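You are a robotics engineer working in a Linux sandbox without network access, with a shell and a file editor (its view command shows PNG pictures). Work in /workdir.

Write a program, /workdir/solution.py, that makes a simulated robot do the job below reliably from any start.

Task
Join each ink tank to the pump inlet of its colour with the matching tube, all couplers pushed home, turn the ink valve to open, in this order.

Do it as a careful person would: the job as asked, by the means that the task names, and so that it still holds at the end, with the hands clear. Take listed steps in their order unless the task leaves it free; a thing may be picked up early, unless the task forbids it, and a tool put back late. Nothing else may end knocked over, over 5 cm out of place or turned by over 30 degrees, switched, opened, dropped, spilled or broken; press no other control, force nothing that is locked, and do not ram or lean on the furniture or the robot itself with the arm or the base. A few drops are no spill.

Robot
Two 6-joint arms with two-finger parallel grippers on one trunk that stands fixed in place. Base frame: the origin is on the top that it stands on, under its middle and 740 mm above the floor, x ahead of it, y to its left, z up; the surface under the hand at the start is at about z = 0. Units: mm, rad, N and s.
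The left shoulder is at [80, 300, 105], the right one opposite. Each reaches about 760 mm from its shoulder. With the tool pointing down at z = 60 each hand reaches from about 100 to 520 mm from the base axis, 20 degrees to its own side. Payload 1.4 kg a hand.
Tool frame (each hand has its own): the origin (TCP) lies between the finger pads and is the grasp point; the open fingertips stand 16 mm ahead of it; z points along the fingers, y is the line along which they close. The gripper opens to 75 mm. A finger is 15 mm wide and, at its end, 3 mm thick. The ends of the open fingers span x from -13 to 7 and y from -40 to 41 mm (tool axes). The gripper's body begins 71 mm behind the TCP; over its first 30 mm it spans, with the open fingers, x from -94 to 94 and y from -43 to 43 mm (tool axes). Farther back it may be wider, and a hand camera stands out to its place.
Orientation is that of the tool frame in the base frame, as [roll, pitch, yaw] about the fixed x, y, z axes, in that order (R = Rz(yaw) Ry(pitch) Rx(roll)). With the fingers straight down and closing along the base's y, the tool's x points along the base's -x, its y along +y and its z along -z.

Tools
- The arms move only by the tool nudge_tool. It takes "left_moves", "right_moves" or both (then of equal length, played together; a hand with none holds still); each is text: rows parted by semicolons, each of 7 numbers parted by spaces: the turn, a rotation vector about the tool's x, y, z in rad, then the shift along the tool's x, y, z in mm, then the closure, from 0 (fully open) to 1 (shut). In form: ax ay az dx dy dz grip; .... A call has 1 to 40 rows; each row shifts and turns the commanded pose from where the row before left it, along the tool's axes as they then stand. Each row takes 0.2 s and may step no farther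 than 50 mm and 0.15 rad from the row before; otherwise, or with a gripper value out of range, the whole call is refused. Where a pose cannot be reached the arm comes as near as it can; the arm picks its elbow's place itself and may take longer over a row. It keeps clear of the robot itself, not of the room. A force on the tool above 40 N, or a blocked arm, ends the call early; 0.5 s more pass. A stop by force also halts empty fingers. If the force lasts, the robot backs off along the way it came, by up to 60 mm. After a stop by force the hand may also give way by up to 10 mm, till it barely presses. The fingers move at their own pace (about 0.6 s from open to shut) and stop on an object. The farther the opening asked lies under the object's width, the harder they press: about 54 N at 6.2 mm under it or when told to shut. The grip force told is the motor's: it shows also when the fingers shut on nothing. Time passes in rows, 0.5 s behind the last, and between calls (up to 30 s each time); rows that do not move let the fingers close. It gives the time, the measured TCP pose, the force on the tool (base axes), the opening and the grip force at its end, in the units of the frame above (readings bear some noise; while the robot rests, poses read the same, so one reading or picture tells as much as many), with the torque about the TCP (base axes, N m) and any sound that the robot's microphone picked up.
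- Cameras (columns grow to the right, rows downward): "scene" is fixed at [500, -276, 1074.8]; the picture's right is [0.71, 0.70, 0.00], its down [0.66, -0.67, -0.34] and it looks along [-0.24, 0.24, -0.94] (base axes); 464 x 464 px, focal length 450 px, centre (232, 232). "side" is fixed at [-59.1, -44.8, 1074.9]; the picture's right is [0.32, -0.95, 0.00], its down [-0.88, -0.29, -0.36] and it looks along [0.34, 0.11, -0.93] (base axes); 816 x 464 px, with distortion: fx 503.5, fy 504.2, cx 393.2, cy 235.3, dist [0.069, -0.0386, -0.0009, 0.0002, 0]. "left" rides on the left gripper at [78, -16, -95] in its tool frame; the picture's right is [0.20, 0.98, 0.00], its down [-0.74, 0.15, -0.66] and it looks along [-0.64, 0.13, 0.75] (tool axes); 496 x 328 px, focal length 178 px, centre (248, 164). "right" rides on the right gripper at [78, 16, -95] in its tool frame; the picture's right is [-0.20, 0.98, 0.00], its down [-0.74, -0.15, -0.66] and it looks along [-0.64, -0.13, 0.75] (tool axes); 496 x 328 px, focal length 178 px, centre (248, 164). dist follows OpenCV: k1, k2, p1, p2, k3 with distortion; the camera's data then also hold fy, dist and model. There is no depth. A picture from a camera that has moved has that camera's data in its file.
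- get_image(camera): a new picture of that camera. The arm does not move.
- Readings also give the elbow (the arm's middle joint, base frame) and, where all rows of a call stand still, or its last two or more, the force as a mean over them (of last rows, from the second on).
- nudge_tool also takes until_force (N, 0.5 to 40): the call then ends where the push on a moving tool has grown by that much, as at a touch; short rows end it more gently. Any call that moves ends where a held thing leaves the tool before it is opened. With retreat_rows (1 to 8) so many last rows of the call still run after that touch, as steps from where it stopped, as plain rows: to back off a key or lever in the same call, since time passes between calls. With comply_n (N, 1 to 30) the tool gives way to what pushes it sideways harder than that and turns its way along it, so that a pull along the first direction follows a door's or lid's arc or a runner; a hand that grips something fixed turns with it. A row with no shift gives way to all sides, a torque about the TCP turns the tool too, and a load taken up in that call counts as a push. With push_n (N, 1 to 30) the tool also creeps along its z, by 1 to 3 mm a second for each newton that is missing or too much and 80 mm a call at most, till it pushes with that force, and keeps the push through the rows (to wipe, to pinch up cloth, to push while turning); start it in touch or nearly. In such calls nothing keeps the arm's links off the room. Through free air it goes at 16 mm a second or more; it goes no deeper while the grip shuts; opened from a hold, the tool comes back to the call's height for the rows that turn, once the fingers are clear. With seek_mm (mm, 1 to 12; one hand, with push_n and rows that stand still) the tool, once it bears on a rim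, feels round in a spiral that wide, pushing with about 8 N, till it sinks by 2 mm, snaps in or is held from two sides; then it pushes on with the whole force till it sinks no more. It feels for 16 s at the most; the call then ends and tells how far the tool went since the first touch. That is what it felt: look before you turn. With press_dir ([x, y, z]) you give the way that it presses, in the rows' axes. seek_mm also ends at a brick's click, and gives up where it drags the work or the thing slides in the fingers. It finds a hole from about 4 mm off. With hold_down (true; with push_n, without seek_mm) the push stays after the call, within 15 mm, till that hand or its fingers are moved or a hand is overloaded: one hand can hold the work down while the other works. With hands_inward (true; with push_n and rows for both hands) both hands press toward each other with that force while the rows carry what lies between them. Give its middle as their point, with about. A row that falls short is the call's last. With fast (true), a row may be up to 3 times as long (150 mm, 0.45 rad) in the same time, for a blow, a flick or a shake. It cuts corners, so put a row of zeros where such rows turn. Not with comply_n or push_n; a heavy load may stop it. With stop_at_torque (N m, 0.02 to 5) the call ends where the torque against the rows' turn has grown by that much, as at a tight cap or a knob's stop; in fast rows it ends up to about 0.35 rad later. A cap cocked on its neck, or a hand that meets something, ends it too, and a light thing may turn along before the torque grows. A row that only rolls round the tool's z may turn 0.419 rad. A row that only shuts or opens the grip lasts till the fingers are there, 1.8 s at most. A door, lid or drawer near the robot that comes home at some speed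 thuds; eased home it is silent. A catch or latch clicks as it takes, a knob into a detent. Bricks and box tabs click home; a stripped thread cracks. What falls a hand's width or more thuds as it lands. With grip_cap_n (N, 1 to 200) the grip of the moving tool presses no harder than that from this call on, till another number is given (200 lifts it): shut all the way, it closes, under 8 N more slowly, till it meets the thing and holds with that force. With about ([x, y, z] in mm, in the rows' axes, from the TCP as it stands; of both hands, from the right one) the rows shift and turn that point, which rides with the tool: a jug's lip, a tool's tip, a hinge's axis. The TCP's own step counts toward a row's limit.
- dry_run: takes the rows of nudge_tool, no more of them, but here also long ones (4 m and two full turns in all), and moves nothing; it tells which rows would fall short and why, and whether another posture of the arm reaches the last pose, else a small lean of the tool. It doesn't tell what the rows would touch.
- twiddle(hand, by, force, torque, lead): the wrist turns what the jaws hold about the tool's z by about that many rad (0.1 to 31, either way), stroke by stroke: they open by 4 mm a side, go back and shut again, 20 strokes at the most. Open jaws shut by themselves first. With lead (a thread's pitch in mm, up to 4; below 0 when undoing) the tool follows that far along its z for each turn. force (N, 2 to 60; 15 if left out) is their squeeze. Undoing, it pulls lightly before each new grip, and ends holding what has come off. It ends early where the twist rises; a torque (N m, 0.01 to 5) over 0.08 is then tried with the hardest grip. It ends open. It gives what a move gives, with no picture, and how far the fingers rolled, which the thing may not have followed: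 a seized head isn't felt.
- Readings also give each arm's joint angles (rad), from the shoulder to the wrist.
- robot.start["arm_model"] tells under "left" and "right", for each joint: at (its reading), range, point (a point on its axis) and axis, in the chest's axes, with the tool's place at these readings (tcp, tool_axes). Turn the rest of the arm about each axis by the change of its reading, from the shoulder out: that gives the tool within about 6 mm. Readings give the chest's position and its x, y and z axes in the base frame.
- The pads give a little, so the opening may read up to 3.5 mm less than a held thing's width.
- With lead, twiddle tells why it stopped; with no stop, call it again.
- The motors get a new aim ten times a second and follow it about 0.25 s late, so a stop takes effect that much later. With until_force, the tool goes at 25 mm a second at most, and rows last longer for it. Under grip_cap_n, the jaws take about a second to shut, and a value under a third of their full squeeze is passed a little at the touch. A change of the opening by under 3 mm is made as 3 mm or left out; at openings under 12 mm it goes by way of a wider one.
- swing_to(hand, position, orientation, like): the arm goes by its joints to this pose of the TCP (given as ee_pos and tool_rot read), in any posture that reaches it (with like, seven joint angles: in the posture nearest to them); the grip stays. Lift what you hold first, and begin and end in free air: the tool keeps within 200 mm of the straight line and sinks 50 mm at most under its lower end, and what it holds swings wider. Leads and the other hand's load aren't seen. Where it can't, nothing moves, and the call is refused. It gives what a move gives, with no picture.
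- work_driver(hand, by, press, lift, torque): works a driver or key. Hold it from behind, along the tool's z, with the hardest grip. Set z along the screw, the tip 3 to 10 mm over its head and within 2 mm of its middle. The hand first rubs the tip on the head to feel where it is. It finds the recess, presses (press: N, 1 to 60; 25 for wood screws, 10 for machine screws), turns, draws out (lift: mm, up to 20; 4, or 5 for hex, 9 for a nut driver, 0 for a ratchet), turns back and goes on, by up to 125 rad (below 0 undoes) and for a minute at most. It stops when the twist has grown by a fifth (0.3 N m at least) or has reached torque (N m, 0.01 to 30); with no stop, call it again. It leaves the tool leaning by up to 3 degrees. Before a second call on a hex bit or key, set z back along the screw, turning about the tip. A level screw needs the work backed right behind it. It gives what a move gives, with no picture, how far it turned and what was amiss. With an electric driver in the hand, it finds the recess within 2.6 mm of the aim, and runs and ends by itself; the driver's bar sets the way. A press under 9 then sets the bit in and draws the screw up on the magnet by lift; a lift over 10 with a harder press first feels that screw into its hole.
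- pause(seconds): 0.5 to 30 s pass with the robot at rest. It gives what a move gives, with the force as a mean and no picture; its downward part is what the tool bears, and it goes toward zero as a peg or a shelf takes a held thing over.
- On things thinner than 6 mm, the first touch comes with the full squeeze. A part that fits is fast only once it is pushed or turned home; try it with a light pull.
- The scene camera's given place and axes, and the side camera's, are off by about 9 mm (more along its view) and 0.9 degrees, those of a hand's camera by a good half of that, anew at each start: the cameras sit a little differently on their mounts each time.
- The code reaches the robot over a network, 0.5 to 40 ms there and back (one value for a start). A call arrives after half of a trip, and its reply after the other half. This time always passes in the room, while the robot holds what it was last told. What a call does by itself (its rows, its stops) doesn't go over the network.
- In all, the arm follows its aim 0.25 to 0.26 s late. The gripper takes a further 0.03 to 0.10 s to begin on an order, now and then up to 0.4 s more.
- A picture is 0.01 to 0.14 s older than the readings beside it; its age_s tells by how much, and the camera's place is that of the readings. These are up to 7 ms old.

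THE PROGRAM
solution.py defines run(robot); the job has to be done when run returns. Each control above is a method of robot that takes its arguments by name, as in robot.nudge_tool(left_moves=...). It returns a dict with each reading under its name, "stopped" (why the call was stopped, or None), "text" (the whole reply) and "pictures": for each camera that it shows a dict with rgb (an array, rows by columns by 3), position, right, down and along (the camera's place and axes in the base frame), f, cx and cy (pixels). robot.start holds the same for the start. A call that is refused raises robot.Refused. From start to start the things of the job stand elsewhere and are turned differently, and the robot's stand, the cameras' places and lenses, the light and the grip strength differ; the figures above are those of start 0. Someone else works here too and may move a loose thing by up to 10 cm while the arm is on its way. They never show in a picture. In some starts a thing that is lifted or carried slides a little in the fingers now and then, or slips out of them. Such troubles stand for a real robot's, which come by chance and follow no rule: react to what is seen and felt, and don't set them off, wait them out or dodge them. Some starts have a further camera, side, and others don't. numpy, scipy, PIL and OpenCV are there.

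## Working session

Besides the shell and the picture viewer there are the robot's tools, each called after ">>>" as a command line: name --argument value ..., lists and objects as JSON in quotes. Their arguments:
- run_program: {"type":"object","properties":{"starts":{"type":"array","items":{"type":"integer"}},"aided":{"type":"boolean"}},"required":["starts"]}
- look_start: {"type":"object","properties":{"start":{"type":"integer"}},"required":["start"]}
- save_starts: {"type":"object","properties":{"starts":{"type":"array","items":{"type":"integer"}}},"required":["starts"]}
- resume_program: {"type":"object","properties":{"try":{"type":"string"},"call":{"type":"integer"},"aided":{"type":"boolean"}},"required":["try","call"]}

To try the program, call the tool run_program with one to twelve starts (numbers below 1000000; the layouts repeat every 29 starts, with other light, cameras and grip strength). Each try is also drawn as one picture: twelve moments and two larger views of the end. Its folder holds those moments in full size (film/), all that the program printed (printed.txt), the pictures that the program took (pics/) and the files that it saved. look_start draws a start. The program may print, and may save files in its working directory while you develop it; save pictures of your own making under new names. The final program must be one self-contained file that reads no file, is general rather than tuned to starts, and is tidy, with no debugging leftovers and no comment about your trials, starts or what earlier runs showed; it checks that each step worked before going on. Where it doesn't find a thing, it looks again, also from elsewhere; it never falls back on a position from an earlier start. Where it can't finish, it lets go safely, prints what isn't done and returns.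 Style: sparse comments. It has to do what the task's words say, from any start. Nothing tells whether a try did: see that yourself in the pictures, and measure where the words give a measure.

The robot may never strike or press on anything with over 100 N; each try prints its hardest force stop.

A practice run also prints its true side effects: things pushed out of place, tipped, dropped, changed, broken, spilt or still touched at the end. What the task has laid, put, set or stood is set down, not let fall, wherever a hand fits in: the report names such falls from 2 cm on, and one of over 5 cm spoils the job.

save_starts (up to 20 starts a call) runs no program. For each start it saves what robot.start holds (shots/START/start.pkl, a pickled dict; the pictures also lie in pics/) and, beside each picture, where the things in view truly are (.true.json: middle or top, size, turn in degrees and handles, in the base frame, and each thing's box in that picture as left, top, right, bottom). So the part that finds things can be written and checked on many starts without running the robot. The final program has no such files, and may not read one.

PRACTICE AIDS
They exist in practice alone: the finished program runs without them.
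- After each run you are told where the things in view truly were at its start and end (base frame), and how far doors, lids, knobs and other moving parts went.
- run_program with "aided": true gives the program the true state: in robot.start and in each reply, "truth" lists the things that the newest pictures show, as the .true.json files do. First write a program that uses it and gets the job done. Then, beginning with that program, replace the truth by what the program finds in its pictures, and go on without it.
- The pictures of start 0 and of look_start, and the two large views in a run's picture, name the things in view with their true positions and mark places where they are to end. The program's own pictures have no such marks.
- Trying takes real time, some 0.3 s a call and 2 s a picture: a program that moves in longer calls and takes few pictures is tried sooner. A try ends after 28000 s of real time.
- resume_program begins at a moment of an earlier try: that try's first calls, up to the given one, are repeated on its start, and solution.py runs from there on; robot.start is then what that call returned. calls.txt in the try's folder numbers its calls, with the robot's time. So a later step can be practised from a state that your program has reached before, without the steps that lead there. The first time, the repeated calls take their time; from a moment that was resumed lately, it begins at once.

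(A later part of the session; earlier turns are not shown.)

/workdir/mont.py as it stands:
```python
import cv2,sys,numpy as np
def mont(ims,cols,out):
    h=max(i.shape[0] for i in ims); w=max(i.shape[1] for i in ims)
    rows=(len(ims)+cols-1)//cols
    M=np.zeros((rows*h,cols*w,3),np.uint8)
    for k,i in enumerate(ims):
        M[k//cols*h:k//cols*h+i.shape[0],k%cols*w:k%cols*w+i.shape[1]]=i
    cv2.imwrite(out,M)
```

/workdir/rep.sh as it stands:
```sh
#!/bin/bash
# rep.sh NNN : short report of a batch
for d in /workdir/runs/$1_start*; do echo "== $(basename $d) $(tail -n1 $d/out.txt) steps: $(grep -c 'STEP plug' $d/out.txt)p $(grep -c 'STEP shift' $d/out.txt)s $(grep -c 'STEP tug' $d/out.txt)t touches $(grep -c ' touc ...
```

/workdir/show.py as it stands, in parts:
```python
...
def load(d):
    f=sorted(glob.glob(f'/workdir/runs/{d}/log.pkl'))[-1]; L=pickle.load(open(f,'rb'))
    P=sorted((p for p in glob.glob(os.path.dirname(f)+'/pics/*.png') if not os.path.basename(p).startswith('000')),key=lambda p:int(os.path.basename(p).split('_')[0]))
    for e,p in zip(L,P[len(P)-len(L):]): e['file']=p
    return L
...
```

>>> run_program --starts '[0,3,12,1,2,4,5,6]'

```text
start 0: the program ran to its end; ended at 1077 s after 862 calls; force stops 1, the hardest at 46 N; side effects: none; picture: runs/026_start0/film.png
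truly, at the start (base frame, mm): magenta ink tube middle [266.0, 296.0, 3.0]; magenta coupler middle [370.0, 314.0, 8.0], turned -98.0 degrees; magenta coupler middle [361.0, 251.0, 8.0], turned -98.0 degrees; cyan ink tube middle [180.0, 56.0, 4.0]; cyan coupler middle [267.0, 115.0, 7.0], turned -72.0 degrees; cyan coupler middle [284.0, 57.0, 8.0], turned -75.0 degrees; white ink tube middle [283.0, 65.0, 3.0]; white coupler middle [386.0, 94.0, 8.0], turned -91.0 degrees; white coupler middle [382.0, 30.0, 8.0], turned -91.0 degrees; black ink tube middle [226.0, -20.0, 3.0]; black coupler middle [330.0, -27.0, 8.0], turned -113.0 degrees; black coupler middle [310.0, -88.0, 8.0], turned -112.0 degrees; yellow ink tube middle [249.0, -174.0, 3.0]; yellow coupler middle [355.0, -185.0, 8.0], turned -113.0 degrees; yellow coupler middle [329.0, -244.0, 8.0], turned -113.0 degrees; green ink tube middle [297.0, -389.0, 3.0]
truly, at the end (base frame, mm): magenta ink tube middle [339.0, 109.0, 21.0]; magenta coupler middle [422.0, 170.0, 45.0], turned -90.0 degrees; magenta coupler middle [422.0, 10.0, 44.0], turned -90.0 degrees; cyan ink tube middle [362.0, 176.0, 37.0]; cyan coupler middle [422.0, 290.0, 45.0], turned -90.0 degrees; cyan coupler middle [421.0, 49.0, 44.0], turned -88.0 degrees; white ink tube middle [370.0, -68.0, 33.0]; white coupler middle [421.0, -69.0, 44.0], turned -92.0 degrees; white coupler middle [420.0, -188.0, 45.0], turned -96.0 degrees; black ink tube middle [376.0, 102.0, 38.0]; black coupler middle [422.0, 229.0, 45.0], turned -87.0 degrees; black coupler middle [422.0, 90.0, 44.0], turned -89.0 degrees; yellow ink tube middle [364.0, -168.0, 28.0]; yellow coupler middle [422.0, -30.0, 44.0], turned -91.0 degrees; yellow coupler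 middle [422.0, -309.0, 45.0], turned -92.0 degrees; green ink tube middle [314.0, 39.0, 20.0]
Trying again: the left arm was stopped: stopped in row 14 (left hand): the arm was blocked; the commanded pose is now the measured one.
Trying again: the right arm was stopped: stopped in row 6 (right hand): the force on the tool passed its limit at 46 N (the readings are from after the stop); the commanded pose is now the measured one.
Trying again: the right arm was stopped: stopped in row 1 (right hand): the held thing left the tool; the commanded pose is now the measured one.
Trying again: the right arm was stopped: stopped in row 1 (right hand): the held thing left the tool; the commanded pose is now the measured one.
Not done: these tubes are not joined: green; the valve is not open.

start 3: the program ran to its end; ended at 1240 s after 1009 calls; force stops 1, the hardest at 40 N; side effects: none; picture: runs/026_start3/film.png
truly, at the start (base frame, mm): magenta ink tube middle [187.0, 285.0, 3.0]; magenta coupler middle [289.0, 314.0, 8.0], turned -92.0 degrees; magenta coupler middle [287.0, 251.0, 8.0], turned -92.0 degrees; cyan ink tube middle [270.0, 203.0, 3.0]; cyan coupler middle [374.0, 223.0, 8.0], turned -97.0 degrees; cyan coupler middle [366.0, 159.0, 8.0], turned -97.0 degrees; white ink tube middle [282.0, 15.0, 3.0]; white coupler middle [356.0, 91.0, 8.0], turned -62.0 degrees; white coupler middle [386.0, 34.0, 8.0], turned -62.0 degrees; black ink tube middle [262.0, -77.0, 3.0]; black coupler middle [361.0, -40.0, 8.0], turned -87.0 degrees; black coupler middle [365.0, -103.0, 8.0], turned -87.0 degrees; yellow ink tube middle [204.0, -180.0, 3.0]; yellow coupler middle [299.0, -131.0, 8.0], turned -80.0 degrees; yellow coupler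 middle [309.0, -194.0, 8.0], turned -80.0 degrees; green ink tube middle [176.0, -354.0, 3.0]
truly, at the end (base frame, mm): magenta ink tube middle [330.0, 80.0, 28.0]; magenta coupler middle [421.0, 169.0, 45.0], turned -88.0 degrees; magenta coupler middle [422.0, 10.0, 45.0], turned -91.0 degrees; cyan ink tube middle [347.0, 169.0, 26.0]; cyan coupler middle [421.0, 290.0, 45.0], turned -90.0 degrees; cyan coupler middle [422.0, 50.0, 45.0], turned -90.0 degrees; white ink tube middle [326.0, -131.0, 24.0]; white coupler middle [421.0, -70.0, 46.0], turned -89.0 degrees; white coupler middle [422.0, -190.0, 45.0], turned -90.0 degrees; black ink tube middle [328.0, 161.0, 24.0]; black coupler middle [422.0, 230.0, 45.0], turned -90.0 degrees; black coupler middle [422.0, 90.0, 45.0], turned -90.0 degrees; yellow ink tube middle [359.0, -168.0, 31.0]; yellow coupler middle [422.0, -31.0, 45.0], turned -88.0 degrees; yellow coupler middle [422.0, -310.0, 45.0], turned -90.0 degrees; green ink tube middle [328.0, -180.0, 24.0]
Trying again: the right arm was stopped: out of reach.
Trying again: the right arm was stopped: out of reach.
Trying again: the right arm was stopped: out of reach.
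Trying again: the green coupler does not sit well in the fingers.
Trying again: the green coupler does not sit well in the fingers.
Trying again: the right arm was stopped: stopped in row 1 (right hand): the held thing left the tool; the commanded pose is now the measured one.
Trying again: the right arm was stopped: stopped in row 4 (right hand): the held thing left the tool; the commanded pose is now the measured one.
Trying again: the right arm was stopped: stopped in row 9 (right hand): the held thing left the tool; the commanded pose is now the measured one.

start 12: the program ran to its end; ended at 2542 s after 2706 calls; force stops 0; side effects: none; picture: runs/026_start12/film.png
truly, at the start (base frame, mm): magenta ink tube middle [175.0, 329.0, 3.0]; magenta coupler middle [276.0, 298.0, 8.0], turned -125.0 degrees; magenta coupler middle [240.0, 246.0, 8.0], turned -125.0 degrees; cyan ink tube middle [265.0, 162.0, 3.0]; cyan coupler middle [350.0, 224.0, 8.0], turned -71.0 degrees; cyan coupler middle [371.0, 164.0, 8.0], turned -71.0 degrees; white ink tube middle [204.0, 45.0, 3.0]; white coupler middle [308.0, 65.0, 8.0], turned -97.0 degrees; white coupler middle [300.0, 1.0, 8.0], turned -97.0 degrees; black ink tube middle [262.0, -113.0, 3.0]; black coupler middle [350.0, -64.0, 8.0], turned -71.0 degrees; black coupler middle [370.0, -125.0, 8.0], turned -71.0 degrees; yellow ink tube middle [194.0, -188.0, 3.0]; yellow coupler middle [290.0, -145.0, 8.0], turned -84.0 degrees; yellow coupler middle [297.0, -208.0, 8.0], turned -84.0 degrees; green ink tube middle [293.0, -395.0, 3.0]
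truly, at the end (base frame, mm): magenta ink tube middle [160.0, 280.0, 3.0]; magenta coupler middle [277.0, 297.0, 8.0], turned -98.0 degrees; magenta coupler middle [229.0, 196.0, 8.0], turned -117.0 degrees; cyan ink tube middle [346.0, 171.0, 27.0]; cyan coupler middle [422.0, 290.0, 45.0], turned -90.0 degrees; cyan coupler middle [422.0, 50.0, 45.0], turned -90.0 degrees; white ink tube middle [326.0, -130.0, 24.0]; white coupler middle [422.0, -70.0, 45.0], turned -90.0 degrees; white coupler middle [422.0, -190.0, 45.0], turned -90.0 degrees; black ink tube middle [329.0, 169.0, 25.0]; black coupler middle [422.0, 230.0, 45.0], turned -90.0 degrees; black coupler middle [422.0, 90.0, 45.0], turned -90.0 degrees; yellow ink tube middle [361.0, -170.0, 32.0]; yellow coupler middle [422.0, -30.0, 45.0], turned -90.0 degrees; yellow coupler middle [422.0, -310.0, 45.0], turned -90.0 degrees; green ink tube middle [327.0, -179.0, 26.0]
Not done: these tubes are not joined: magenta; the valve is not open.

start 1: the program ran to its end; ended at 6562 s after 5499 calls; force stops 4, the hardest at 44 N; side effects: none; picture: runs/026_start1/film.png
truly, at the start (base frame, mm): magenta ink tube middle [164.0, 130.0, 3.0]; magenta coupler middle [253.0, 188.0, 8.0], turned -75.0 degrees; magenta coupler middle [269.0, 126.0, 8.0], turned -75.0 degrees; cyan ink tube middle [164.0, 43.0, 3.0]; cyan coupler middle [269.0, 61.0, 8.0], turned -98.0 degrees; cyan coupler middle [260.0, -2.0, 8.0], turned -98.0 degrees; white ink tube middle [195.0, -57.0, 4.0]; white coupler middle [300.0, -44.0, 8.0], turned -98.0 degrees; white coupler middle [288.0, -106.0, 8.0], turned -100.0 degrees; black ink tube middle [288.0, -31.0, 3.0]; black coupler middle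 [389.0, -63.0, 8.0], turned -125.0 degrees; black coupler middle [351.0, -115.0, 8.0], turned -125.0 degrees; yellow ink tube middle [256.0, -292.0, 3.0]; yellow coupler middle [325.0, -211.0, 8.0], turned -59.0 degrees; yellow coupler middle [358.0, -266.0, 8.0], turned -59.0 degrees; green ink tube middle [174.0, -397.0, 3.0]
truly, at the end (base frame, mm): magenta ink tube middle [335.0, 42.0, 18.0]; magenta coupler middle [422.0, 120.0, 45.0], turned -90.0 degrees; magenta coupler middle [422.0, -40.0, 45.0], turned -90.0 degrees; cyan ink tube middle [333.0, 149.0, 13.0]; cyan coupler middle [422.0, 240.0, 45.0], turned -90.0 degrees; cyan coupler middle [412.0, 39.0, 9.0], turned -97.0 degrees; white ink tube middle [321.0, -99.0, 26.0]; white coupler middle [409.0, -57.0, 9.0], turned -109.0 degrees; white coupler middle [422.0, -160.0, 45.0], turned -90.0 degrees; black ink tube middle [338.0, 93.0, 52.0]; black coupler middle [422.0, 40.0, 45.0], turned 89.0 degrees; black coupler middle [422.0, 180.0, 45.0], turned -90.0 degrees; yellow ink tube middle [302.0, -84.0, 19.0]; yellow coupler middle [422.0, -1.0, 45.0], turned -88.0 degrees; yellow coupler middle [351.0, -174.0, 12.0], turned -74.0 degrees; green ink tube middle [295.0, -87.0, 15.0]
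Trying again: the cyan coupler does not go in.
Trying again: the cyan coupler is not where it was seen.
Trying again: the white coupler is not where it was seen.
Trying again: the magenta coupler does not go in.
Trying again: the black coupler is not where it was seen.
Trying again: the black coupler does not go in.
Trying again: the hand would touch a tank.
Trying again: the yellow coupler does not go in.
Trying again: the yellow coupler does not go in.
Trying again: the hand would touch a tank.
Trying again: the hand would touch a tank.
Trying again: the right hand does not hold the coupler.
Trying again: the left hand does not hold the coupler.
Trying again: the yellow coupler does not go in.
Trying again: the black coupler is not where it was seen.
Trying again: the right arm was stopped: stopped in row 4 (right hand): the held thing left the tool; the commanded pose is now the measured one.
Trying again: the yellow coupler does not go in.
Trying again: the black coupler is not where it was seen.
Trying again: the black coupler is not where it was seen.
Trying again: the black coupler is not where it was seen.
Trying again: the black coupler is not where it was seen.
Trying again: the black coupler is not where it was seen.
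Trying again: the black coupler is not where it was seen.
Trying again: the black coupler is not where it was seen.
Trying again: the black coupler is not where it was seen.
Trying again: the black coupler is not where it was seen.
Trying again: the black coupler is not where it was seen.
Trying again: the black coupler is not where it was seen.
Trying again: the black coupler is not where it was seen.
Trying again: the hand would touch a tank.
Trying again: the right arm was stopped: stopped in row 3 (right hand): the held thing left the tool; the commanded pose is now the measured one.
Trying again: the yellow coupler does not go in.
Trying again: the yellow coupler does not go in.
Trying again: the yellow coupler does not go in.
Trying again: the yellow coupler does not go in.
Not done: these tubes are not joined: yellow; the valve is not open.

start 2: the program ran to its end; ended at 645 s after 536 calls; force stops 0; side effects: none; picture: runs/026_start2/film.png
truly, at the start (base frame, mm): magenta ink tube middle [184.0, 181.0, 4.0]; magenta coupler middle [273.0, 240.0, 7.0], turned -74.0 degrees; magenta coupler middle [291.0, 171.0, 8.0], turned -79.0 degrees; cyan ink tube middle [277.0, 154.0, 4.0]; cyan coupler middle [374.0, 203.0, 8.0], turned -81.0 degrees; cyan coupler middle [377.0, 141.0, 8.0], turned -78.0 degrees; white ink tube middle [273.0, 81.0, 4.0]; white coupler middle [375.0, 89.0, 8.0], turned -105.0 degrees; white coupler middle [367.0, 27.0, 7.0], turned -103.0 degrees; black ink tube middle [261.0, -83.0, 3.0]; black coupler middle [348.0, -22.0, 8.0], turned -72.0 degrees; black coupler middle [367.0, -83.0, 8.0], turned -72.0 degrees; yellow ink tube middle [288.0, -206.0, 3.0]; yellow coupler middle [392.0, -182.0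, 8.0], turned -95.0 degrees; yellow coupler middle [386.0, -246.0, 8.0], turned -95.0 degrees; green ink tube middle [177.0, -252.0, 3.0]
truly, at the end (base frame, mm): magenta ink tube middle [331.0, 89.0, 23.0]; magenta coupler middle [422.0, 170.0, 45.0], turned -90.0 degrees; magenta coupler middle [422.0, 10.0, 45.0], turned -91.0 degrees; cyan ink tube middle [345.0, 171.0, 29.0]; cyan coupler middle [422.0, 290.0, 45.0], turned -90.0 degrees; cyan coupler middle [422.0, 50.0, 45.0], turned -91.0 degrees; white ink tube middle [326.0, -127.0, 25.0]; white coupler middle [422.0, -70.0, 45.0], turned -90.0 degrees; white coupler middle [422.0, -190.0, 45.0], turned -90.0 degrees; black ink tube middle [328.0, 163.0, 25.0]; black coupler middle [422.0, 230.0, 45.0], turned -90.0 degrees; black coupler middle [422.0, 90.0, 45.0], turned -90.0 degrees; yellow ink tube middle [362.0, -170.0, 29.0]; yellow coupler middle [422.0, -30.0, 45.0], turned -89.0 degrees; yellow coupler middle [422.0, -309.0, 45.0], turned -92.0 degrees; green ink tube middle [328.0, -180.0, 24.0]

start 4: the program ran to its end; ended at 1607 s after 1239 calls; force stops 1, the hardest at 42 N; side effects: none; picture: runs/026_start4/film.png
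truly, at the start (base frame, mm): magenta ink tube middle [208.0, 184.0, 3.0]; magenta coupler middle [303.0, 231.0, 8.0], turned -82.0 degrees; magenta coupler middle [312.0, 168.0, 8.0], turned -82.0 degrees; cyan ink tube middle [198.0, 74.0, 3.0]; cyan coupler middle [302.0, 92.0, 8.0], turned -98.0 degrees; cyan coupler middle [293.0, 29.0, 8.0], turned -98.0 degrees; white ink tube middle [286.0, -64.0, 3.0]; white coupler middle [383.0, -21.0, 8.0], turned -84.0 degrees; white coupler middle [390.0, -85.0, 8.0], turned -84.0 degrees; black ink tube middle [275.0, -174.0, 4.0]; black coupler middle [375.0, -140.0, 8.0], turned -89.0 degrees; black coupler middle [376.0, -204.0, 7.0], turned -89.0 degrees; yellow ink tube middle [207.0, -211.0, 3.0]; yellow coupler middle [302.0, -165.0, 8.0], turned -82.0 degrees; yellow coupler middle [311.0, -229.0, 8.0], turned -82.0 degrees; green ink tube middle [242.0, -407.0, 3.0]
truly, at the end (base frame, mm): magenta ink tube middle [330.0, -10.0, 25.0]; magenta coupler middle [422.0, 70.0, 45.0], turned -90.0 degrees; magenta coupler middle [422.0, -90.0, 45.0], turned -90.0 degrees; cyan ink tube middle [347.0, 68.0, 28.0]; cyan coupler middle [422.0, 190.0, 45.0], turned -90.0 degrees; cyan coupler middle [422.0, -50.0, 45.0], turned -90.0 degrees; white ink tube middle [327.0, -230.0, 23.0]; white coupler middle [422.0, -170.0, 45.0], turned -90.0 degrees; white coupler middle [422.0, -290.0, 45.0], turned -90.0 degrees; black ink tube middle [332.0, 67.0, 22.0]; black coupler middle [422.0, 130.0, 45.0], turned -90.0 degrees; black coupler middle [422.0, -10.0, 45.0], turned -90.0 degrees; yellow ink tube middle [361.0, -271.0, 35.0]; yellow coupler middle [422.0, -131.0, 45.0], turned -88.0 degrees; yellow coupler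 middle [422.0, -410.0, 45.0], turned -91.0 degrees; green ink tube middle [326.0, -274.0, 40.0]
Trying again: the black coupler does not sit well in the fingers.
Trying again: the black coupler does not sit well in the fingers.
Trying again: the right hand does not hold the coupler.
Trying again: the right hand does not hold the coupler.
Trying again: the cyan coupler does not sit well in the fingers.
Trying again: the right arm was stopped: stopped in row 6 (right hand): the force on the tool passed its limit at 42 N (the readings are from after the stop); the commanded pose is now the measured one.
Trying again: the right arm was stopped: stopped in row 4 (right hand): the held thing left the tool; the commanded pose is now the measured one.
Trying again: the right arm was stopped: stopped in row 3 (right hand): the held thing left the tool; the commanded pose is now the measured one.

start 5: the program ran to its end; ended at 821 s after 660 calls; force stops 0; side effects: none; picture: runs/026_start5/film.png
truly, at the start (base frame, mm): magenta ink tube middle [205.0, 254.0, 4.0]; magenta coupler middle [311.0, 250.0, 8.0], turned -110.0 degrees; magenta coupler middle [290.0, 190.0, 8.0], turned -111.0 degrees; cyan ink tube middle [280.0, 190.0, 3.0]; cyan coupler middle [384.0, 203.0, 8.0], turned -101.0 degrees; cyan coupler middle [372.0, 140.0, 8.0], turned -101.0 degrees; white ink tube middle [210.0, 57.0, 3.0]; white coupler middle [316.0, 64.0, 8.0], turned -104.0 degrees; white coupler middle [300.0, 2.0, 8.0], turned -104.0 degrees; black ink tube middle [241.0, -115.0, 3.0]; black coupler middle [333.0, -62.0, 8.0], turned -77.0 degrees; black coupler middle [347.0, -124.0, 8.0], turned -77.0 degrees; yellow ink tube middle [261.0, -219.0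, 3.0]; yellow coupler middle [356.0, -172.0, 8.0], turned -81.0 degrees; yellow coupler middle [366.0, -235.0, 8.0], turned -81.0 degrees; green ink tube middle [252.0, -322.0, 3.0]
truly, at the end (base frame, mm): magenta ink tube middle [331.0, 86.0, 24.0]; magenta coupler middle [421.0, 170.0, 45.0], turned -90.0 degrees; magenta coupler middle [422.0, 10.0, 45.0], turned -90.0 degrees; cyan ink tube middle [349.0, 168.0, 22.0]; cyan coupler middle [422.0, 290.0, 45.0], turned -89.0 degrees; cyan coupler middle [422.0, 50.0, 45.0], turned -90.0 degrees; white ink tube middle [326.0, -131.0, 24.0]; white coupler middle [422.0, -70.0, 45.0], turned -90.0 degrees; white coupler middle [422.0, -190.0, 45.0], turned -90.0 degrees; black ink tube middle [328.0, 162.0, 25.0]; black coupler middle [422.0, 230.0, 45.0], turned -90.0 degrees; black coupler middle [422.0, 90.0, 45.0], turned -90.0 degrees; yellow ink tube middle [361.0, -170.0, 33.0]; yellow coupler middle [422.0, -30.0, 45.0], turned -90.0 degrees; yellow coupler middle [422.0, -310.0, 45.0], turned -90.0 degrees; green ink tube middle [327.0, -179.0, 26.0]

start 6: the program ran to its end; ended at 580 s after 454 calls; force stops 1, the hardest at 40 N; side effects: none; picture: runs/026_start6/film.png
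truly, at the start (base frame, mm): magenta ink tube middle [249.0, 356.0, 3.0]; magenta coupler middle [338.0, 414.0, 8.0], turned -75.0 degrees; magenta coupler middle [355.0, 352.0, 8.0], turned -75.0 degrees; cyan ink tube middle [264.0, 277.0, 4.0]; cyan coupler middle [372.0, 297.0, 7.0], turned -92.0 degrees; cyan coupler middle [356.0, 245.0, 7.0], turned -91.0 degrees; white ink tube middle [282.0, 198.0, 3.0]; white coupler middle [388.0, 190.0, 8.0], turned -110.0 degrees; white coupler middle [364.0, 131.0, 8.0], turned -112.0 degrees; black ink tube middle [264.0, 58.0, 3.0]; black coupler middle [369.0, 50.0, 8.0], turned -112.0 degrees; black coupler middle [345.0, -10.0, 8.0], turned -112.0 degrees; yellow ink tube middle [213.0, -81.0, 3.0]; yellow coupler middle [318.0, -68.0, 8.0], turned -100.0 degrees; yellow coupler middle [307.0, -130.0, 8.0], turned -100.0 degrees; green ink tube middle [262.0, -217.0, 3.0]
truly, at the end (base frame, mm): magenta ink tube middle [330.0, 188.0, 26.0]; magenta coupler middle [422.0, 270.0, 45.0], turned -90.0 degrees; magenta coupler middle [422.0, 110.0, 45.0], turned -90.0 degrees; cyan ink tube middle [390.0, 141.0, 47.0]; cyan coupler middle [343.0, 223.0, 8.0], turned -92.0 degrees; cyan coupler middle [422.0, 150.0, 45.0], turned -90.0 degrees; white ink tube middle [323.0, -34.0, 41.0]; white coupler middle [422.0, 30.0, 45.0], turned -89.0 degrees; white coupler middle [422.0, -90.0, 45.0], turned -91.0 degrees; black ink tube middle [255.0, 63.0, 3.0]; black coupler middle [366.0, 58.0, 8.0], turned -108.0 degrees; black coupler middle [328.0, -12.0, 8.0], turned -114.0 degrees; yellow ink tube middle [213.0, -87.0, 5.0]; yellow coupler middle [326.0, -33.0, 8.0], turned -99.0 degrees; yellow coupler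 middle [267.0, -57.0, 8.0], turned -38.0 degrees; green ink tube middle [295.0, -58.0, 25.0]
ch that pose.
Trying again: the right arm cannot reach that pose.
Trying again: the right arm cannot reach that pose.
Trying again: the right arm cannot reach that pose.
Trying again: the right arm cannot reach that pose.
Trying again: the right arm cannot reach that pose.
Trying again: the right arm cannot reach that pose.
Trying again: the right arm cannot reach that pose.
Trying again: the right arm cannot reach that pose.
Trying again: the right arm cannot reach that pose.
Trying again: the right arm cannot reach that pose.
Trying again: the right arm cannot reach that pose.
Trying again: the right arm cannot reach that pose.
Trying again: the right arm cannot reach that pose.
Trying again: the right arm cannot reach that pose.
Trying again: the right arm cannot reach that pose.
Trying again: the right arm cannot reach that pose.
Trying again: the right arm cannot reach that pose.
Trying again: the right arm cannot reach that pose.
Trying again: the right arm cannot reach that pose.
Trying again: the right arm cannot reach that pose.
Trying again: the right arm cannot reach that pose.
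Trying again: the right arm cannot reach that pose.
Trying again: the right arm cannot reach that pose.
Trying again: the right arm cannot reach that pose.
Trying again: the right arm cannot reach that pose.
Trying again: the right arm cannot reach that pose.
Trying again: the right arm cannot reach that pose.
Trying again: the right arm cannot reach that pose.
Trying again: the right arm cannot reach that pose.
Trying again: the right arm cannot reach that pose.
Trying again: the right arm cannot reach that pose.
Trying again: the right arm cannot reach that pose.
Trying again: the right arm cannot reach that pose.
Trying again: the right arm cannot reach that pose.
Trying again: the right arm cannot reach that pose.
Trying again: the right arm cannot reach that pose.
Trying again: the right arm cannot reach that pose.
Trying again: the right arm cannot reach that pose.
Trying again: the right arm cannot reach that pose.
Trying again: the right arm cannot reach that pose.
Trying again: the right arm cannot reach that pose.
Trying again: the right arm cannot reach that pose.
Trying again: the right arm cannot reach that pose.
Trying again: the right arm cannot reach that pose.
Trying again: the right arm cannot reach that pose.
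Not done: these tubes are not joined: black, green; the valve is not open.
The right arm is not drawn back: the right arm cannot reach that pose.
```

```bash
cd /workdir; ./rep.sh 026 | uniq -c -f1 | cut -c1-150 | head -120
```

```text
      1 == 026_start0 [862] END 2333 cpu 79 MB 281 steps: 12p 3s 6t touches 22
      1 [547]    STOP stopped in row 14 (left hand): the arm was blocked; the commanded pose is now the measured one False
      1 [549] TROUBLE the left arm was stopped: stopped in row 14 (left hand): the arm was blocked; the commanded pose is now the measured
      1 [643]    STOP stopped in row 6 (right hand): the force on the tool passed its limit at 46 N (the readings are from after the stop)
      1 [643] TROUBLE the right arm was stopped: stopped in row 6 (right hand): the force on the tool passed its limit at 46 N (the readin
      1 [702]    STOP stopped in row 1 (right hand): the held thing left the tool; the commanded pose is now the measured one False
      1 [704] TROUBLE the right arm was stopped: stopped in row 1 (right hand): the held thing left the tool; the commanded pose is now th
      1 [734]    STOP stopped in row 1 (right hand): the held thing left the tool; the commanded pose is now the measured one False
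      1 [736] TROUBLE the right arm was stopped: stopped in row 1 (right hand): the held thing left the tool; the commanded pose is now th
      1 [861] FAILED these tubes are not joined: green
      1 -1.5 -1.75 -1.25 -2.5 -0.75 0.25 -1.0 0.25 None* 
      1 == 026_start1 [5499] END 15521 cpu 217 MB 586 steps: 36p 22s 12t touches 356
      3 [122]    STOP stopped in row 3 (right hand): the force on the tool passed its limit at 40 N (the readings are from after the stop)
      1 [224] TROUBLE the cyan coupler does not go in
      1 [236] TROUBLE the cyan coupler is not where it was seen
      1 [316] TROUBLE the white coupler is not where it was seen
      1 [576]    STOP stopped in row 2 (left hand): the force on the tool passed its limit at 44 N (the readings are from after the stop);
      1 [578] TROUBLE the magenta coupler does not go in
      1 [694] TROUBLE the black coupler is not where it was seen
      1 [897] TROUBLE the black coupler does not go in
      1 [1234] TROUBLE the hand would touch a tank
      2 [1532] TROUBLE the yellow coupler does not go in
      2 [2035] TROUBLE the hand would touch a tank
      1 [2510] TROUBLE the right hand does not hold the coupler
      1 [2594] TROUBLE the left hand does not hold the coupler
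      1 [2909] TROUBLE the yellow coupler does not go in
      1 [2932] TROUBLE the black coupler is not where it was seen
      1 [2956]    STOP stopped in row 4 (right hand): the held thing left the tool; the commanded pose is now the measured one False
      1 [2958] TROUBLE the right arm was stopped: stopped in row 4 (right hand): the held thing left the tool; the commanded pose is now t
      1 [3268] TROUBLE the yellow coupler does not go in
     12 [3290] TROUBLE the black coupler is not where it was seen
      1 [3913] TROUBLE the hand would touch a tank
      1 [3996]    STOP stopped in row 3 (right hand): the held thing left the tool; the commanded pose is now the measured one False
      1 [3998] TROUBLE the right arm was stopped: stopped in row 3 (right hand): the held thing left the tool; the commanded pose is now t
      4 [4373] TROUBLE the yellow coupler does not go in
      1 [5498] FAILED these tubes are not joined: yellow
      1 
      1 == 026_start12 [2706] END 3758 cpu 223 MB 280 steps: 10p 60s 0t touches 11
      1 [2705] FAILED these tubes are not joined: magenta
      1 
      1 == 026_start2 [536] END 1318 cpu 56 MB 440 steps: 12p 2s 0t touches 12
      1 -1.25 -1.25 -1.75 -1.5 -1.0 -1.0 -1.5 -1.5 -1.5 -0.75 -1.5 -0.75 L-90 L-180 
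      1 == 026_start3 [1009] END 2009 cpu 90 MB 283 steps: 19p 7s 4t touches 16
      1 [75]    STOP stopped in row 3 (left hand): the force on the tool passed its limit at 40 N (the readings are from after the stop); 
      1 [270]    STOP t: 326.7
      1 [272] TROUBLE the right arm was stopped: out of reach
      1 [280]    STOP t: 338.9
      1 [282]    STOP t: 340.3
      1 [282] TROUBLE the right arm was stopped: out of reach
      1 [397]    STOP t: 478.8
      1 [399]    STOP t: 480.3
      1 [399] TROUBLE the right arm was stopped: out of reach
      2 [491] TROUBLE the green coupler does not sit well in the fingers
      1 [858]    STOP stopped in row 1 (right hand): the held thing left the tool; the commanded pose is now the measured one False
      1 [860] TROUBLE the right arm was stopped: stopped in row 1 (right hand): the held thing left the tool; the commanded pose is now th
      1 [892]    STOP stopped in row 4 (right hand): the held thing left the tool; the commanded pose is now the measured one False
      1 [894] TROUBLE the right arm was stopped: stopped in row 4 (right hand): the held thing left the tool; the commanded pose is now th
      1 [925]    STOP stopped in row 9 (right hand): the held thing left the tool; the commanded pose is now the measured one False
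      1 [927] TROUBLE the right arm was stopped: stopped in row 9 (right hand): the held thing left the tool; the commanded pose is now th
      1 -0.5 -1.75 -0.75 -1.5 -1.5 None* 3.25* -1.0 -1.5 0.0 -1.25 None* -0.5 -1.75 -0.75 -1.75 -1.75 -1.75 0.5 -0.5 -1.5 0.0 -1.25 -1.25 L-88 L-180 
      1 == 026_start4 [1239] END 2488 cpu 114 MB 282 steps: 17p 8s 11t touches 14
      2 [229] TROUBLE the black coupler does not sit well in the fingers
      2 [534] TROUBLE the right hand does not hold the coupler
      1 [758] TROUBLE the cyan coupler does not sit well in the fingers
      1 [849]    STOP stopped in row 6 (right hand): the force on the tool passed its limit at 42 N (the readings are from after the stop)
      1 [849] TROUBLE the right arm was stopped: stopped in row 6 (right hand): the force on the tool passed its limit at 42 N (the readin
      1 [945]    STOP stopped in row 4 (right hand): the held thing left the tool; the commanded pose is now the measured one False
      1 [947] TROUBLE the right arm was stopped: stopped in row 4 (right hand): the held thing left the tool; the commanded pose is now th
      1 [979]    STOP stopped in row 3 (right hand): the held thing left the tool; the commanded pose is now the measured one False
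      1 [981] TROUBLE the right arm was stopped: stopped in row 3 (right hand): the held thing left the tool; the commanded pose is now th
      1 -1.0 -1.0 -1.25 -1.75 -1.5 -2.0 -1.75 -1.25 -1.4 -1.5 -1.25 -1.0 -1.25 -2.25 -1.25 -2.0 -1.5 -0.75 -0.5 0.25 None* None* -1.5 -1.0 -1.25 -1.5 
      1 == 026_start5 [660] END 1398 cpu 58 MB 283 steps: 12p 7s 1t touches 13
      1 -1.0 -1.75 -0.25 -1.75 -1.25 -1.0 -1.5 -1.25 -1.75 0.0 -2.0 -1.5 L-89 L-180 
      1 == 026_start6 [454] END 1305 cpu 49 MB 281 steps: 9p 1s 1t touches 18
      1 [45]    STOP stopped in row 3 (right hand): the force on the tool passed its limit at 40 N (the readings are from after the stop);
      1 [433]    STOP t: 549.9
      1 [435]    STOP t: 551.5
      1 [435] TROUBLE the right arm was stopped: out of reach
     59 [454] TROUBLE the right arm cannot reach that pose
      1 [454] FAILED these tubes are not joined: black, green
      1 
```

```bash
cd /workdir && grep -v option runs/026_start1/out.txt | head -75 | cut -c1-150; python3 - <<'E'
from show import *
L=load('026_start1')
for e in L[:48]: print(e['n'],e['arm'],e['tracked'],np.degrees(e['model'][:6]),e['model'][6:8],np.degrees(e['model'][8]).round(1),e['local'][:3])
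E
```

```text
[79] STEP plug right cyan [-176.8  -27.8    7.9] yaw -6 pit -0.4 q 4.04 to 60.0 (0.63, 0) None t 74.1
[81]    refit cyan [-176.1  -24.5    5.8] yaw -8 pit -0.6 q 0.88
[81]   pre 45 cyan [-176.4  -24.6    6. ] yaw -7 pit 0.3 q 4.92 0.56 [1.4 3.1 1.6]
[83]    refit cyan [-177.2  -24.7    6.2] yaw -8 pit 0.0 q 0.78
[83]   pre 20 cyan [-176.4  -25.     5.8] yaw -7 pit 0.3 q 5.70 0.28 [0.5 0.8 2.1]
[84]   at [ 1.5  0.   0.5  0.4 -0.3 -0.2] [-3.0, -0.1, 4.3]
[85]   closed 13.3 [ 1.7  0.9  0.5  0.6 -0.4 -0.2]
[88]   held cyan [-1.  -0.  11.9] yaw 180 pit 36.1 q 0.00 -> cyan [-0.9 -0.1 10.8] yaw 180 pit 37.1 q 0.85 13.3
[92]    touch [0. 0.] [-3.1  0.3] [-5.5 -4.6  1.7]
[93]     push 5 [-0.6 -3.5  1.4] [-4.5  2.2  0.6 -0.  -0.6  0.1] 
[94]     push 11 [ 1.7 -5.8  1.7] [-16.4  -3.5  -1.3   0.4  -1.6   0.3] 
[95]     seen [-0.5 -5.8  1.7]
[96]     push 0 [-3.4 -2.3  0.7] [-3.8 -2.3 -0.4  0.  -0.3  0.1] 
[99]    touch [0. 0.] [-0.8  6. ] [-2.9  0.1  5. ]
[100]     push 5 [-1.8 -1.9  6.1] [-7.4 -0.7  0.1  0.1 -0.7  0.1] 
[101]     push 11 [ 1.5 -4.6  6.6] [-12.9  -0.3  -0.7   0.2  -1.4   0.2] 
[102]     seen [-0.7 -4.6  6.6]
[103]     push 0 [-3.7 -1.6  5.4] [-1.4 -1.5 -0.3  0.1 -0.2  0.1] 
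[106]    touch [0. 0.] [-0.6  5.5] [-3.6  0.3  3.8]
[107]     push 5 [-1.4 -1.1  4.9] [-6.9 -0.9  0.4  0.2 -0.7  0.2] 
[108]     push 11 [ 1.2 -3.6  5.3] [-15.8  -2.8  -1.2   0.2  -1.5   0.3] 
[109]     seen [-1.  -3.6  5.3]
[110]     push 0 [-3.3  0.1  3.5] [-1.9 -0.7 -1.3 -0.  -0.2  0. ] 
[113]    touch [0. 0.] [0.2 3.4] [-3.4  0.   3.2]
[114]     push 5 [-1.7 -2.5  4.4] [-7.1 -0.3  1.3  0.3 -0.8  0.2] 
[115]     push 11 [ 2.  -5.6  4.6] [-16.1  -2.7   0.    0.5  -1.7   0.5] 
[116]     seen [-0.2 -5.6  4.6]
[117]     push 16 [ 3.6 -6.8  4.2] [-23.6  -4.3   1.5   0.6  -2.5   0.5] 
[118]     push 20 [ 6.1 -9.3  4.1] [-27.3  -4.3   0.9   0.5  -2.8   0.6] 
[119]     push 23 [ 12.3 -10.7   4.3] [-27.5  -1.5   1.3   0.3  -2.8   0.7] 
[120]     push 26 [ 16.8 -12.    4.2] [-34.2  -3.8   2.8   0.5  -3.6   0.9] 
[121]     push 26 [ 17.6 -12.5   4.3] [-33.3  -1.6   4.8   0.5  -3.1   0.5] 
[122]    STOP stopped in row 3 (right hand): the force on the tool passed its limit at 40 N (the readings are from after the stop); the commanded pose
[124]   held cyan [-0.9 -0.1 10.8] yaw 180 pit 37.1 q 0.85 -> cyan [-0.8 -0.  10.7] yaw 180 pit 37.0 q 0.80 13.3
[128]    touch [0. 0.] [-3.3  0.5] [-6.2 -6.1  0.9]
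[129]     push 5 [-0.7 -4.1  0.5] [-5.2  1.   0.9  0.  -0.6  0.1] 
[130]     push 11 [ 1.9 -6.4  0.1] [-16.   -4.3  -1.2   0.3  -1.7   0.4] 
[131]     seen [-0.3 -6.4  0.1]
[132]     push 0 [-4.5 -3.8 -0.5] [-3.1 -1.2 -0.5 -0.  -0.3  0.1] 
[135]    touch [0. 0.] [-1.   4.5] [-4.3 -0.9  5.3]
[136]     push 5 [-2.8 -2.2  5.9] [-6.4 -2.  -1.  -0.  -0.6  0.2] 
[137]     push 11 [ 1.9 -4.7  6. ] [-13.9  -4.2  -2.2   0.3  -1.4   0.4] 
[138]     seen [-0.3 -4.7  6. ]
[139]     push 16 [ 3.5 -6.9  5.6] [-22.2  -3.4   0.8   0.4  -2.2   0.4] 
[140]     push 20 [ 6.3 -8.7  5.4] [-27.4  -5.1   2.1   0.9  -3.    0.7] 
[141]     push 23 [ 11.5 -10.9   6.1] [-28.4  -1.6   3.6   0.6  -3.    0.9] 
[142]     push 26 [ 16.7 -13.    6.2] [-34.2  -2.7   4.6   0.9  -3.7   1. ] 
[143]     push 26 [ 17.2 -13.3   6. ] [-34.3  -0.1   4.8   0.5  -2.8   0.5] 
[144]     push 26 [ 15.7 -13.3   6.1] [-33.8  -5.7   2.9   0.7  -3.5   1.4] 
[145]     push 28 [ 17.4 -13.1   6. ] [-29.6   2.3   8.4  -0.1  -0.8   0.1] 
[146]     push 12 [  4.2 -10.6   6.5] [-20.5  -2.3  -1.2   0.3  -2.2   0.4] 
[147]     push 0 [-3.5 -3.4  5.2] [-2.  -0.2 -0.8 -0.1 -0.3  0.1] 
[150]    touch [0. 0.] [0.4 6. ] [-2.6  1.5  6.2]
[151]     push 5 [-2.5 -1.6  7.5] [-8.4 -4.6 -1.2  0.3 -0.8  0.2] 
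[152]     push 11 [ 0.6 -4.6  8.1] [-12.7  -1.5  -1.1   0.3  -1.4   0.3] 
[153]     seen [-1.6 -4.6  8.1]
[154]     push 0 [-3.8 -1.6  7.1] [-0.1  0.5  0.1 -0.   0.   0. ] 
[157]    touch [0. 0.] [0.2 5.2] [-3.1  0.   5.1]
[158]     push 5 [-2.1 -1.3  6.1] [-6.2 -2.1 -2.4  0.1 -0.6  0.1] 
[159]     push 11 [ 0.8 -4.1  6.3] [-14.1  -3.   -2.6   0.2  -1.4   0.3] 
[160]     seen [-1.4 -4.1  6.3]
[161]     push 0 [-3.6 -1.4  4.9] [-4.4 -1.6  1.4  0.  -0.3  0.1] 
[164]    touch [0. 0.] [-0.7  6. ] [-3.1  1.3  5.9]
[165]     push 5 [-1.8 -1.1  7.3] [-7.1 -1.9 -0.1  0.3 -0.8  0.2] 
[166]     push 11 [ 0.8 -3.7  7.2] [-15.6  -4.7  -2.1   0.3  -1.6   0.3] 
[167]     seen [-1.4 -3.7  7.2]
[168]     push 0 [-3.8 -0.3  5.9] [ 0.2  2.4  0.4 -0.1 -0.1 -0.1] 
[171]    touch [0. 0.] [0.6 5. ] [-3.6  0.1  5.2]
[172]     push 5 [-2.3 -1.8  6.3] [-6.8 -2.3 -3.4  0.1 -0.6  0.1] 
[173]     push 11 [ 1.  -4.6  6.5] [-15.8  -4.   -2.6   0.2  -1.5   0.4] 
[174]     seen [-1.2 -4.6  6.5]
[175]     push 0 [-4.3 -2.1  5.2] [-0.1  2.5 -1.2 -0.1 -0.1 -0. ] 
[178]   held cyan [-0.8 -0.  10.7] yaw 180 pit 37.0 q 0.80 -> cyan [-0.5 -0.1 10.4] yaw -180 pit 37.2 q 0.88 13.3
[182]    touch [0. 0.] [0.5 1.6] [-4.8 -1.3  1.8]
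[183]     push 5 [-2.2 -2.5  2.6] [-6.1  0.5  2.   0.2 -0.7  0.2] 
2 right True [0. 0. 0. 0. 0. 0.] [0. 0.] 0.0 [0. 0. 0.]
4 right True [0. 0. 0. 0. 0. 0.] [0. 0.] 0.0 [0. 0. 0.]
6 right True [0. 0. 0. 0. 0. 0.] [0. 0.] 0.0 [0. 0. 0.]
8 right True [0. 0. 0. 0. 0. 0.] [0. 0.] 0.0 [0. 0. 0.]
10 right True [0. 0. 0. 0. 0. 0.] [0. 0.] 0.0 [0. 0. 0.]
12 right True [0. 0. 0. 0. 0. 0.] [0. 0.] 0.0 [0. 0. 0.]
15 left True [0. 0. 0. 0. 0. 0.] [0. 0.] 0.0 [0. 0. 0.]
17 left True [0. 0. 0. 0. 0. 0.] [0. 0.] 0.0 [0. 0. 0.]
19 left True [0. 0. 0. 0. 0. 0.] [0. 0.] 0.0 [0. 0. 0.]
21 left True [0. 0. 0. 0. 0. 0.] [0. 0.] 0.0 [0. 0. 0.]
23 left True [0. 0. 0. 0. 0. 0.] [0. 0.] 0.0 [0. 0. 0.]
25 left True [0. 0. 0. 0. 0. 0.] [0. 0.] 0.0 [0. 0. 0.]
28 right True [ 0.  -1.4  2.6 -0.8 -0.2  4.9] [-4.5 29.2] -1.3 [-0.5  3.9 -1.3]
30 right True [ 0.  -1.4  2.6 -0.8 -0.2  4.9] [-4.5 29.2] -1.3 [-0.5  3.9 -1.3]
32 right True [ 0.  -1.4  2.6 -0.8 -0.2  4.9] [-4.5 29.2] -1.3 [-0.5  3.9 -1.3]
34 right True [ 0.  -1.4  2.6 -0.8 -0.2  4.9] [-4.5 29.2] -1.3 [-0.5  3.9 -1.3]
36 right True [ 0.  -1.4  2.6 -0.8 -0.2  4.9] [-4.5 29.2] -1.3 [-0.5  3.9 -1.3]
38 right True [ 0.  -1.4  2.6 -0.8 -0.2  4.9] [-4.5 29.2] -1.3 [-0.5  3.9 -1.3]
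41 left True [ 0.  -0.2  1.2  0.5  1.   2.9] [ -3. -58.] 0.4 [ 0.9 -1.3  0.7]
43 left True [ 0.  -0.2  1.2  0.5  1.   2.9] [ -3. -58.] 0.4 [ 0.9 -1.3  0.7]
45 left True [ 0.  -0.2  1.2  0.5  1.   2.9] [ -3. -58.] 0.4 [ 0.9 -1.3  0.7]
47 left True [ 0.  -0.2  1.2  0.5  1.   2.9] [ -3. -58.] 0.4 [ 0.9 -1.3  0.7]
49 left True [ 0.  -0.2  1.2  0.5  1.   2.9] [ -3. -58.] 0.4 [ 0.9 -1.3  0.7]
51 left True [ 0.  -0.2  1.2  0.5  1.   2.9] [ -3. -58.] 0.4 [ 0.9 -1.3  0.7]
54 right True [ 0.  -1.3  2.4 -0.1 -0.   5.4] [-4.  27.5] -1.5 [-0.6  2.7 -0.9]
56 right True [ 0.  -1.3  2.4 -0.1 -0.   5.4] [-4.  27.5] -1.5 [-0.6  2.7 -0.9]
58 right True [ 0.  -1.3  2.4 -0.1 -0.   5.4] [-4.  27.5] -1.5 [-0.6  2.7 -0.9]
60 right True [ 0.  -1.3  2.4 -0.1 -0.   5.4] [-4.  27.5] -1.5 [-0.6  2.7 -0.9]
62 right True [ 0.  -1.3  2.4 -0.1 -0.   5.4] [-4.  27.5] -1.5 [-0.6  2.7 -0.9]
64 right True [ 0.  -1.3  2.4 -0.1 -0.   5.4] [-4.  27.5] -1.5 [-0.6  2.7 -0.9]
67 left True [ 0.  -0.   0.9  0.7  0.8  2.9] [ -3.4 -58.9] 0.4 [ 1.1 -0.4 -0.1]
69 left True [ 0.  -0.   0.9  0.7  0.8  2.9] [ -3.4 -58.9] 0.4 [ 1.1 -0.4 -0.1]
71 left True [ 0.  -0.   0.9  0.7  0.8  2.9] [ -3.4 -58.9] 0.4 [ 1.1 -0.4 -0.1]
73 left True [ 0.  -0.   0.9  0.7  0.8  2.9] [ -3.4 -58.9] 0.4 [ 1.1 -0.4 -0.1]
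75 left True [ 0.  -0.   0.9  0.7  0.8  2.9] [ -3.4 -58.9] 0.4 [ 1.1 -0.4 -0.1]
77 left True [ 0.  -0.   0.9  0.7  0.8  2.9] [ -3.4 -58.9] 0.4 [ 1.1 -0.4 -0.1]
81 right False [ 0.  -0.2  0.8  0.9  0.1  5.7] [-4.2 20.2] -1.0 [-0.8 -0.5 -0.6]
83 right False [ 0.  -0.2  0.8  0.9  0.1  5.7] [-4.2 20.2] -1.0 [-0.8 -0.5 -0.6]
88 right False [ 0.  -0.2  0.8  0.9  0.1  5.7] [-4.2 20.2] -1.0 [-0.8 -0.5 -0.6]
90 right False [ 0.  -0.2  0.8  0.9  0.1  5.7] [-4.2 20.2] -1.0 [-0.8 -0.5 -0.6]
95 right False [ 0.  -0.2  0.8  0.9  0.1  5.7] [-4.2 20.2] -1.0 [-0.8 -0.5 -0.6]
102 right False [ 0.  -0.2  0.8  0.9  0.1  5.7] [-4.2 20.2] -1.0 [-0.8 -0.5 -0.6]
109 right False [ 0.  -0.2  0.8  0.9  0.1  5.7] [-4.2 20.2] -1.0 [-0.8 -0.5 -0.6]
116 right False [ 0.  -0.2  0.8  0.9  0.1  5.7] [-4.2 20.2] -1.0 [-0.8 -0.5 -0.6]
124 right False [ 0.  -0.2  0.8  0.9  0.1  5.7] [-4.2 20.2] -1.0 [-0.8 -0.5 -0.6]
126 right False [ 0.  -0.2  0.8  0.9  0.1  5.7] [-4.2 20.2] -1.0 [-0.8 -0.5 -0.6]
131 right False [ 0.  -0.2  0.8  0.9  0.1  5.7] [-4.2 20.2] -1.0 [-0.8 -0.5 -0.6]
138 right False [ 0.  -0.2  0.8  0.9  0.1  5.7] [-4.2 20.2] -1.0 [-0.8 -0.5 -0.6]
```

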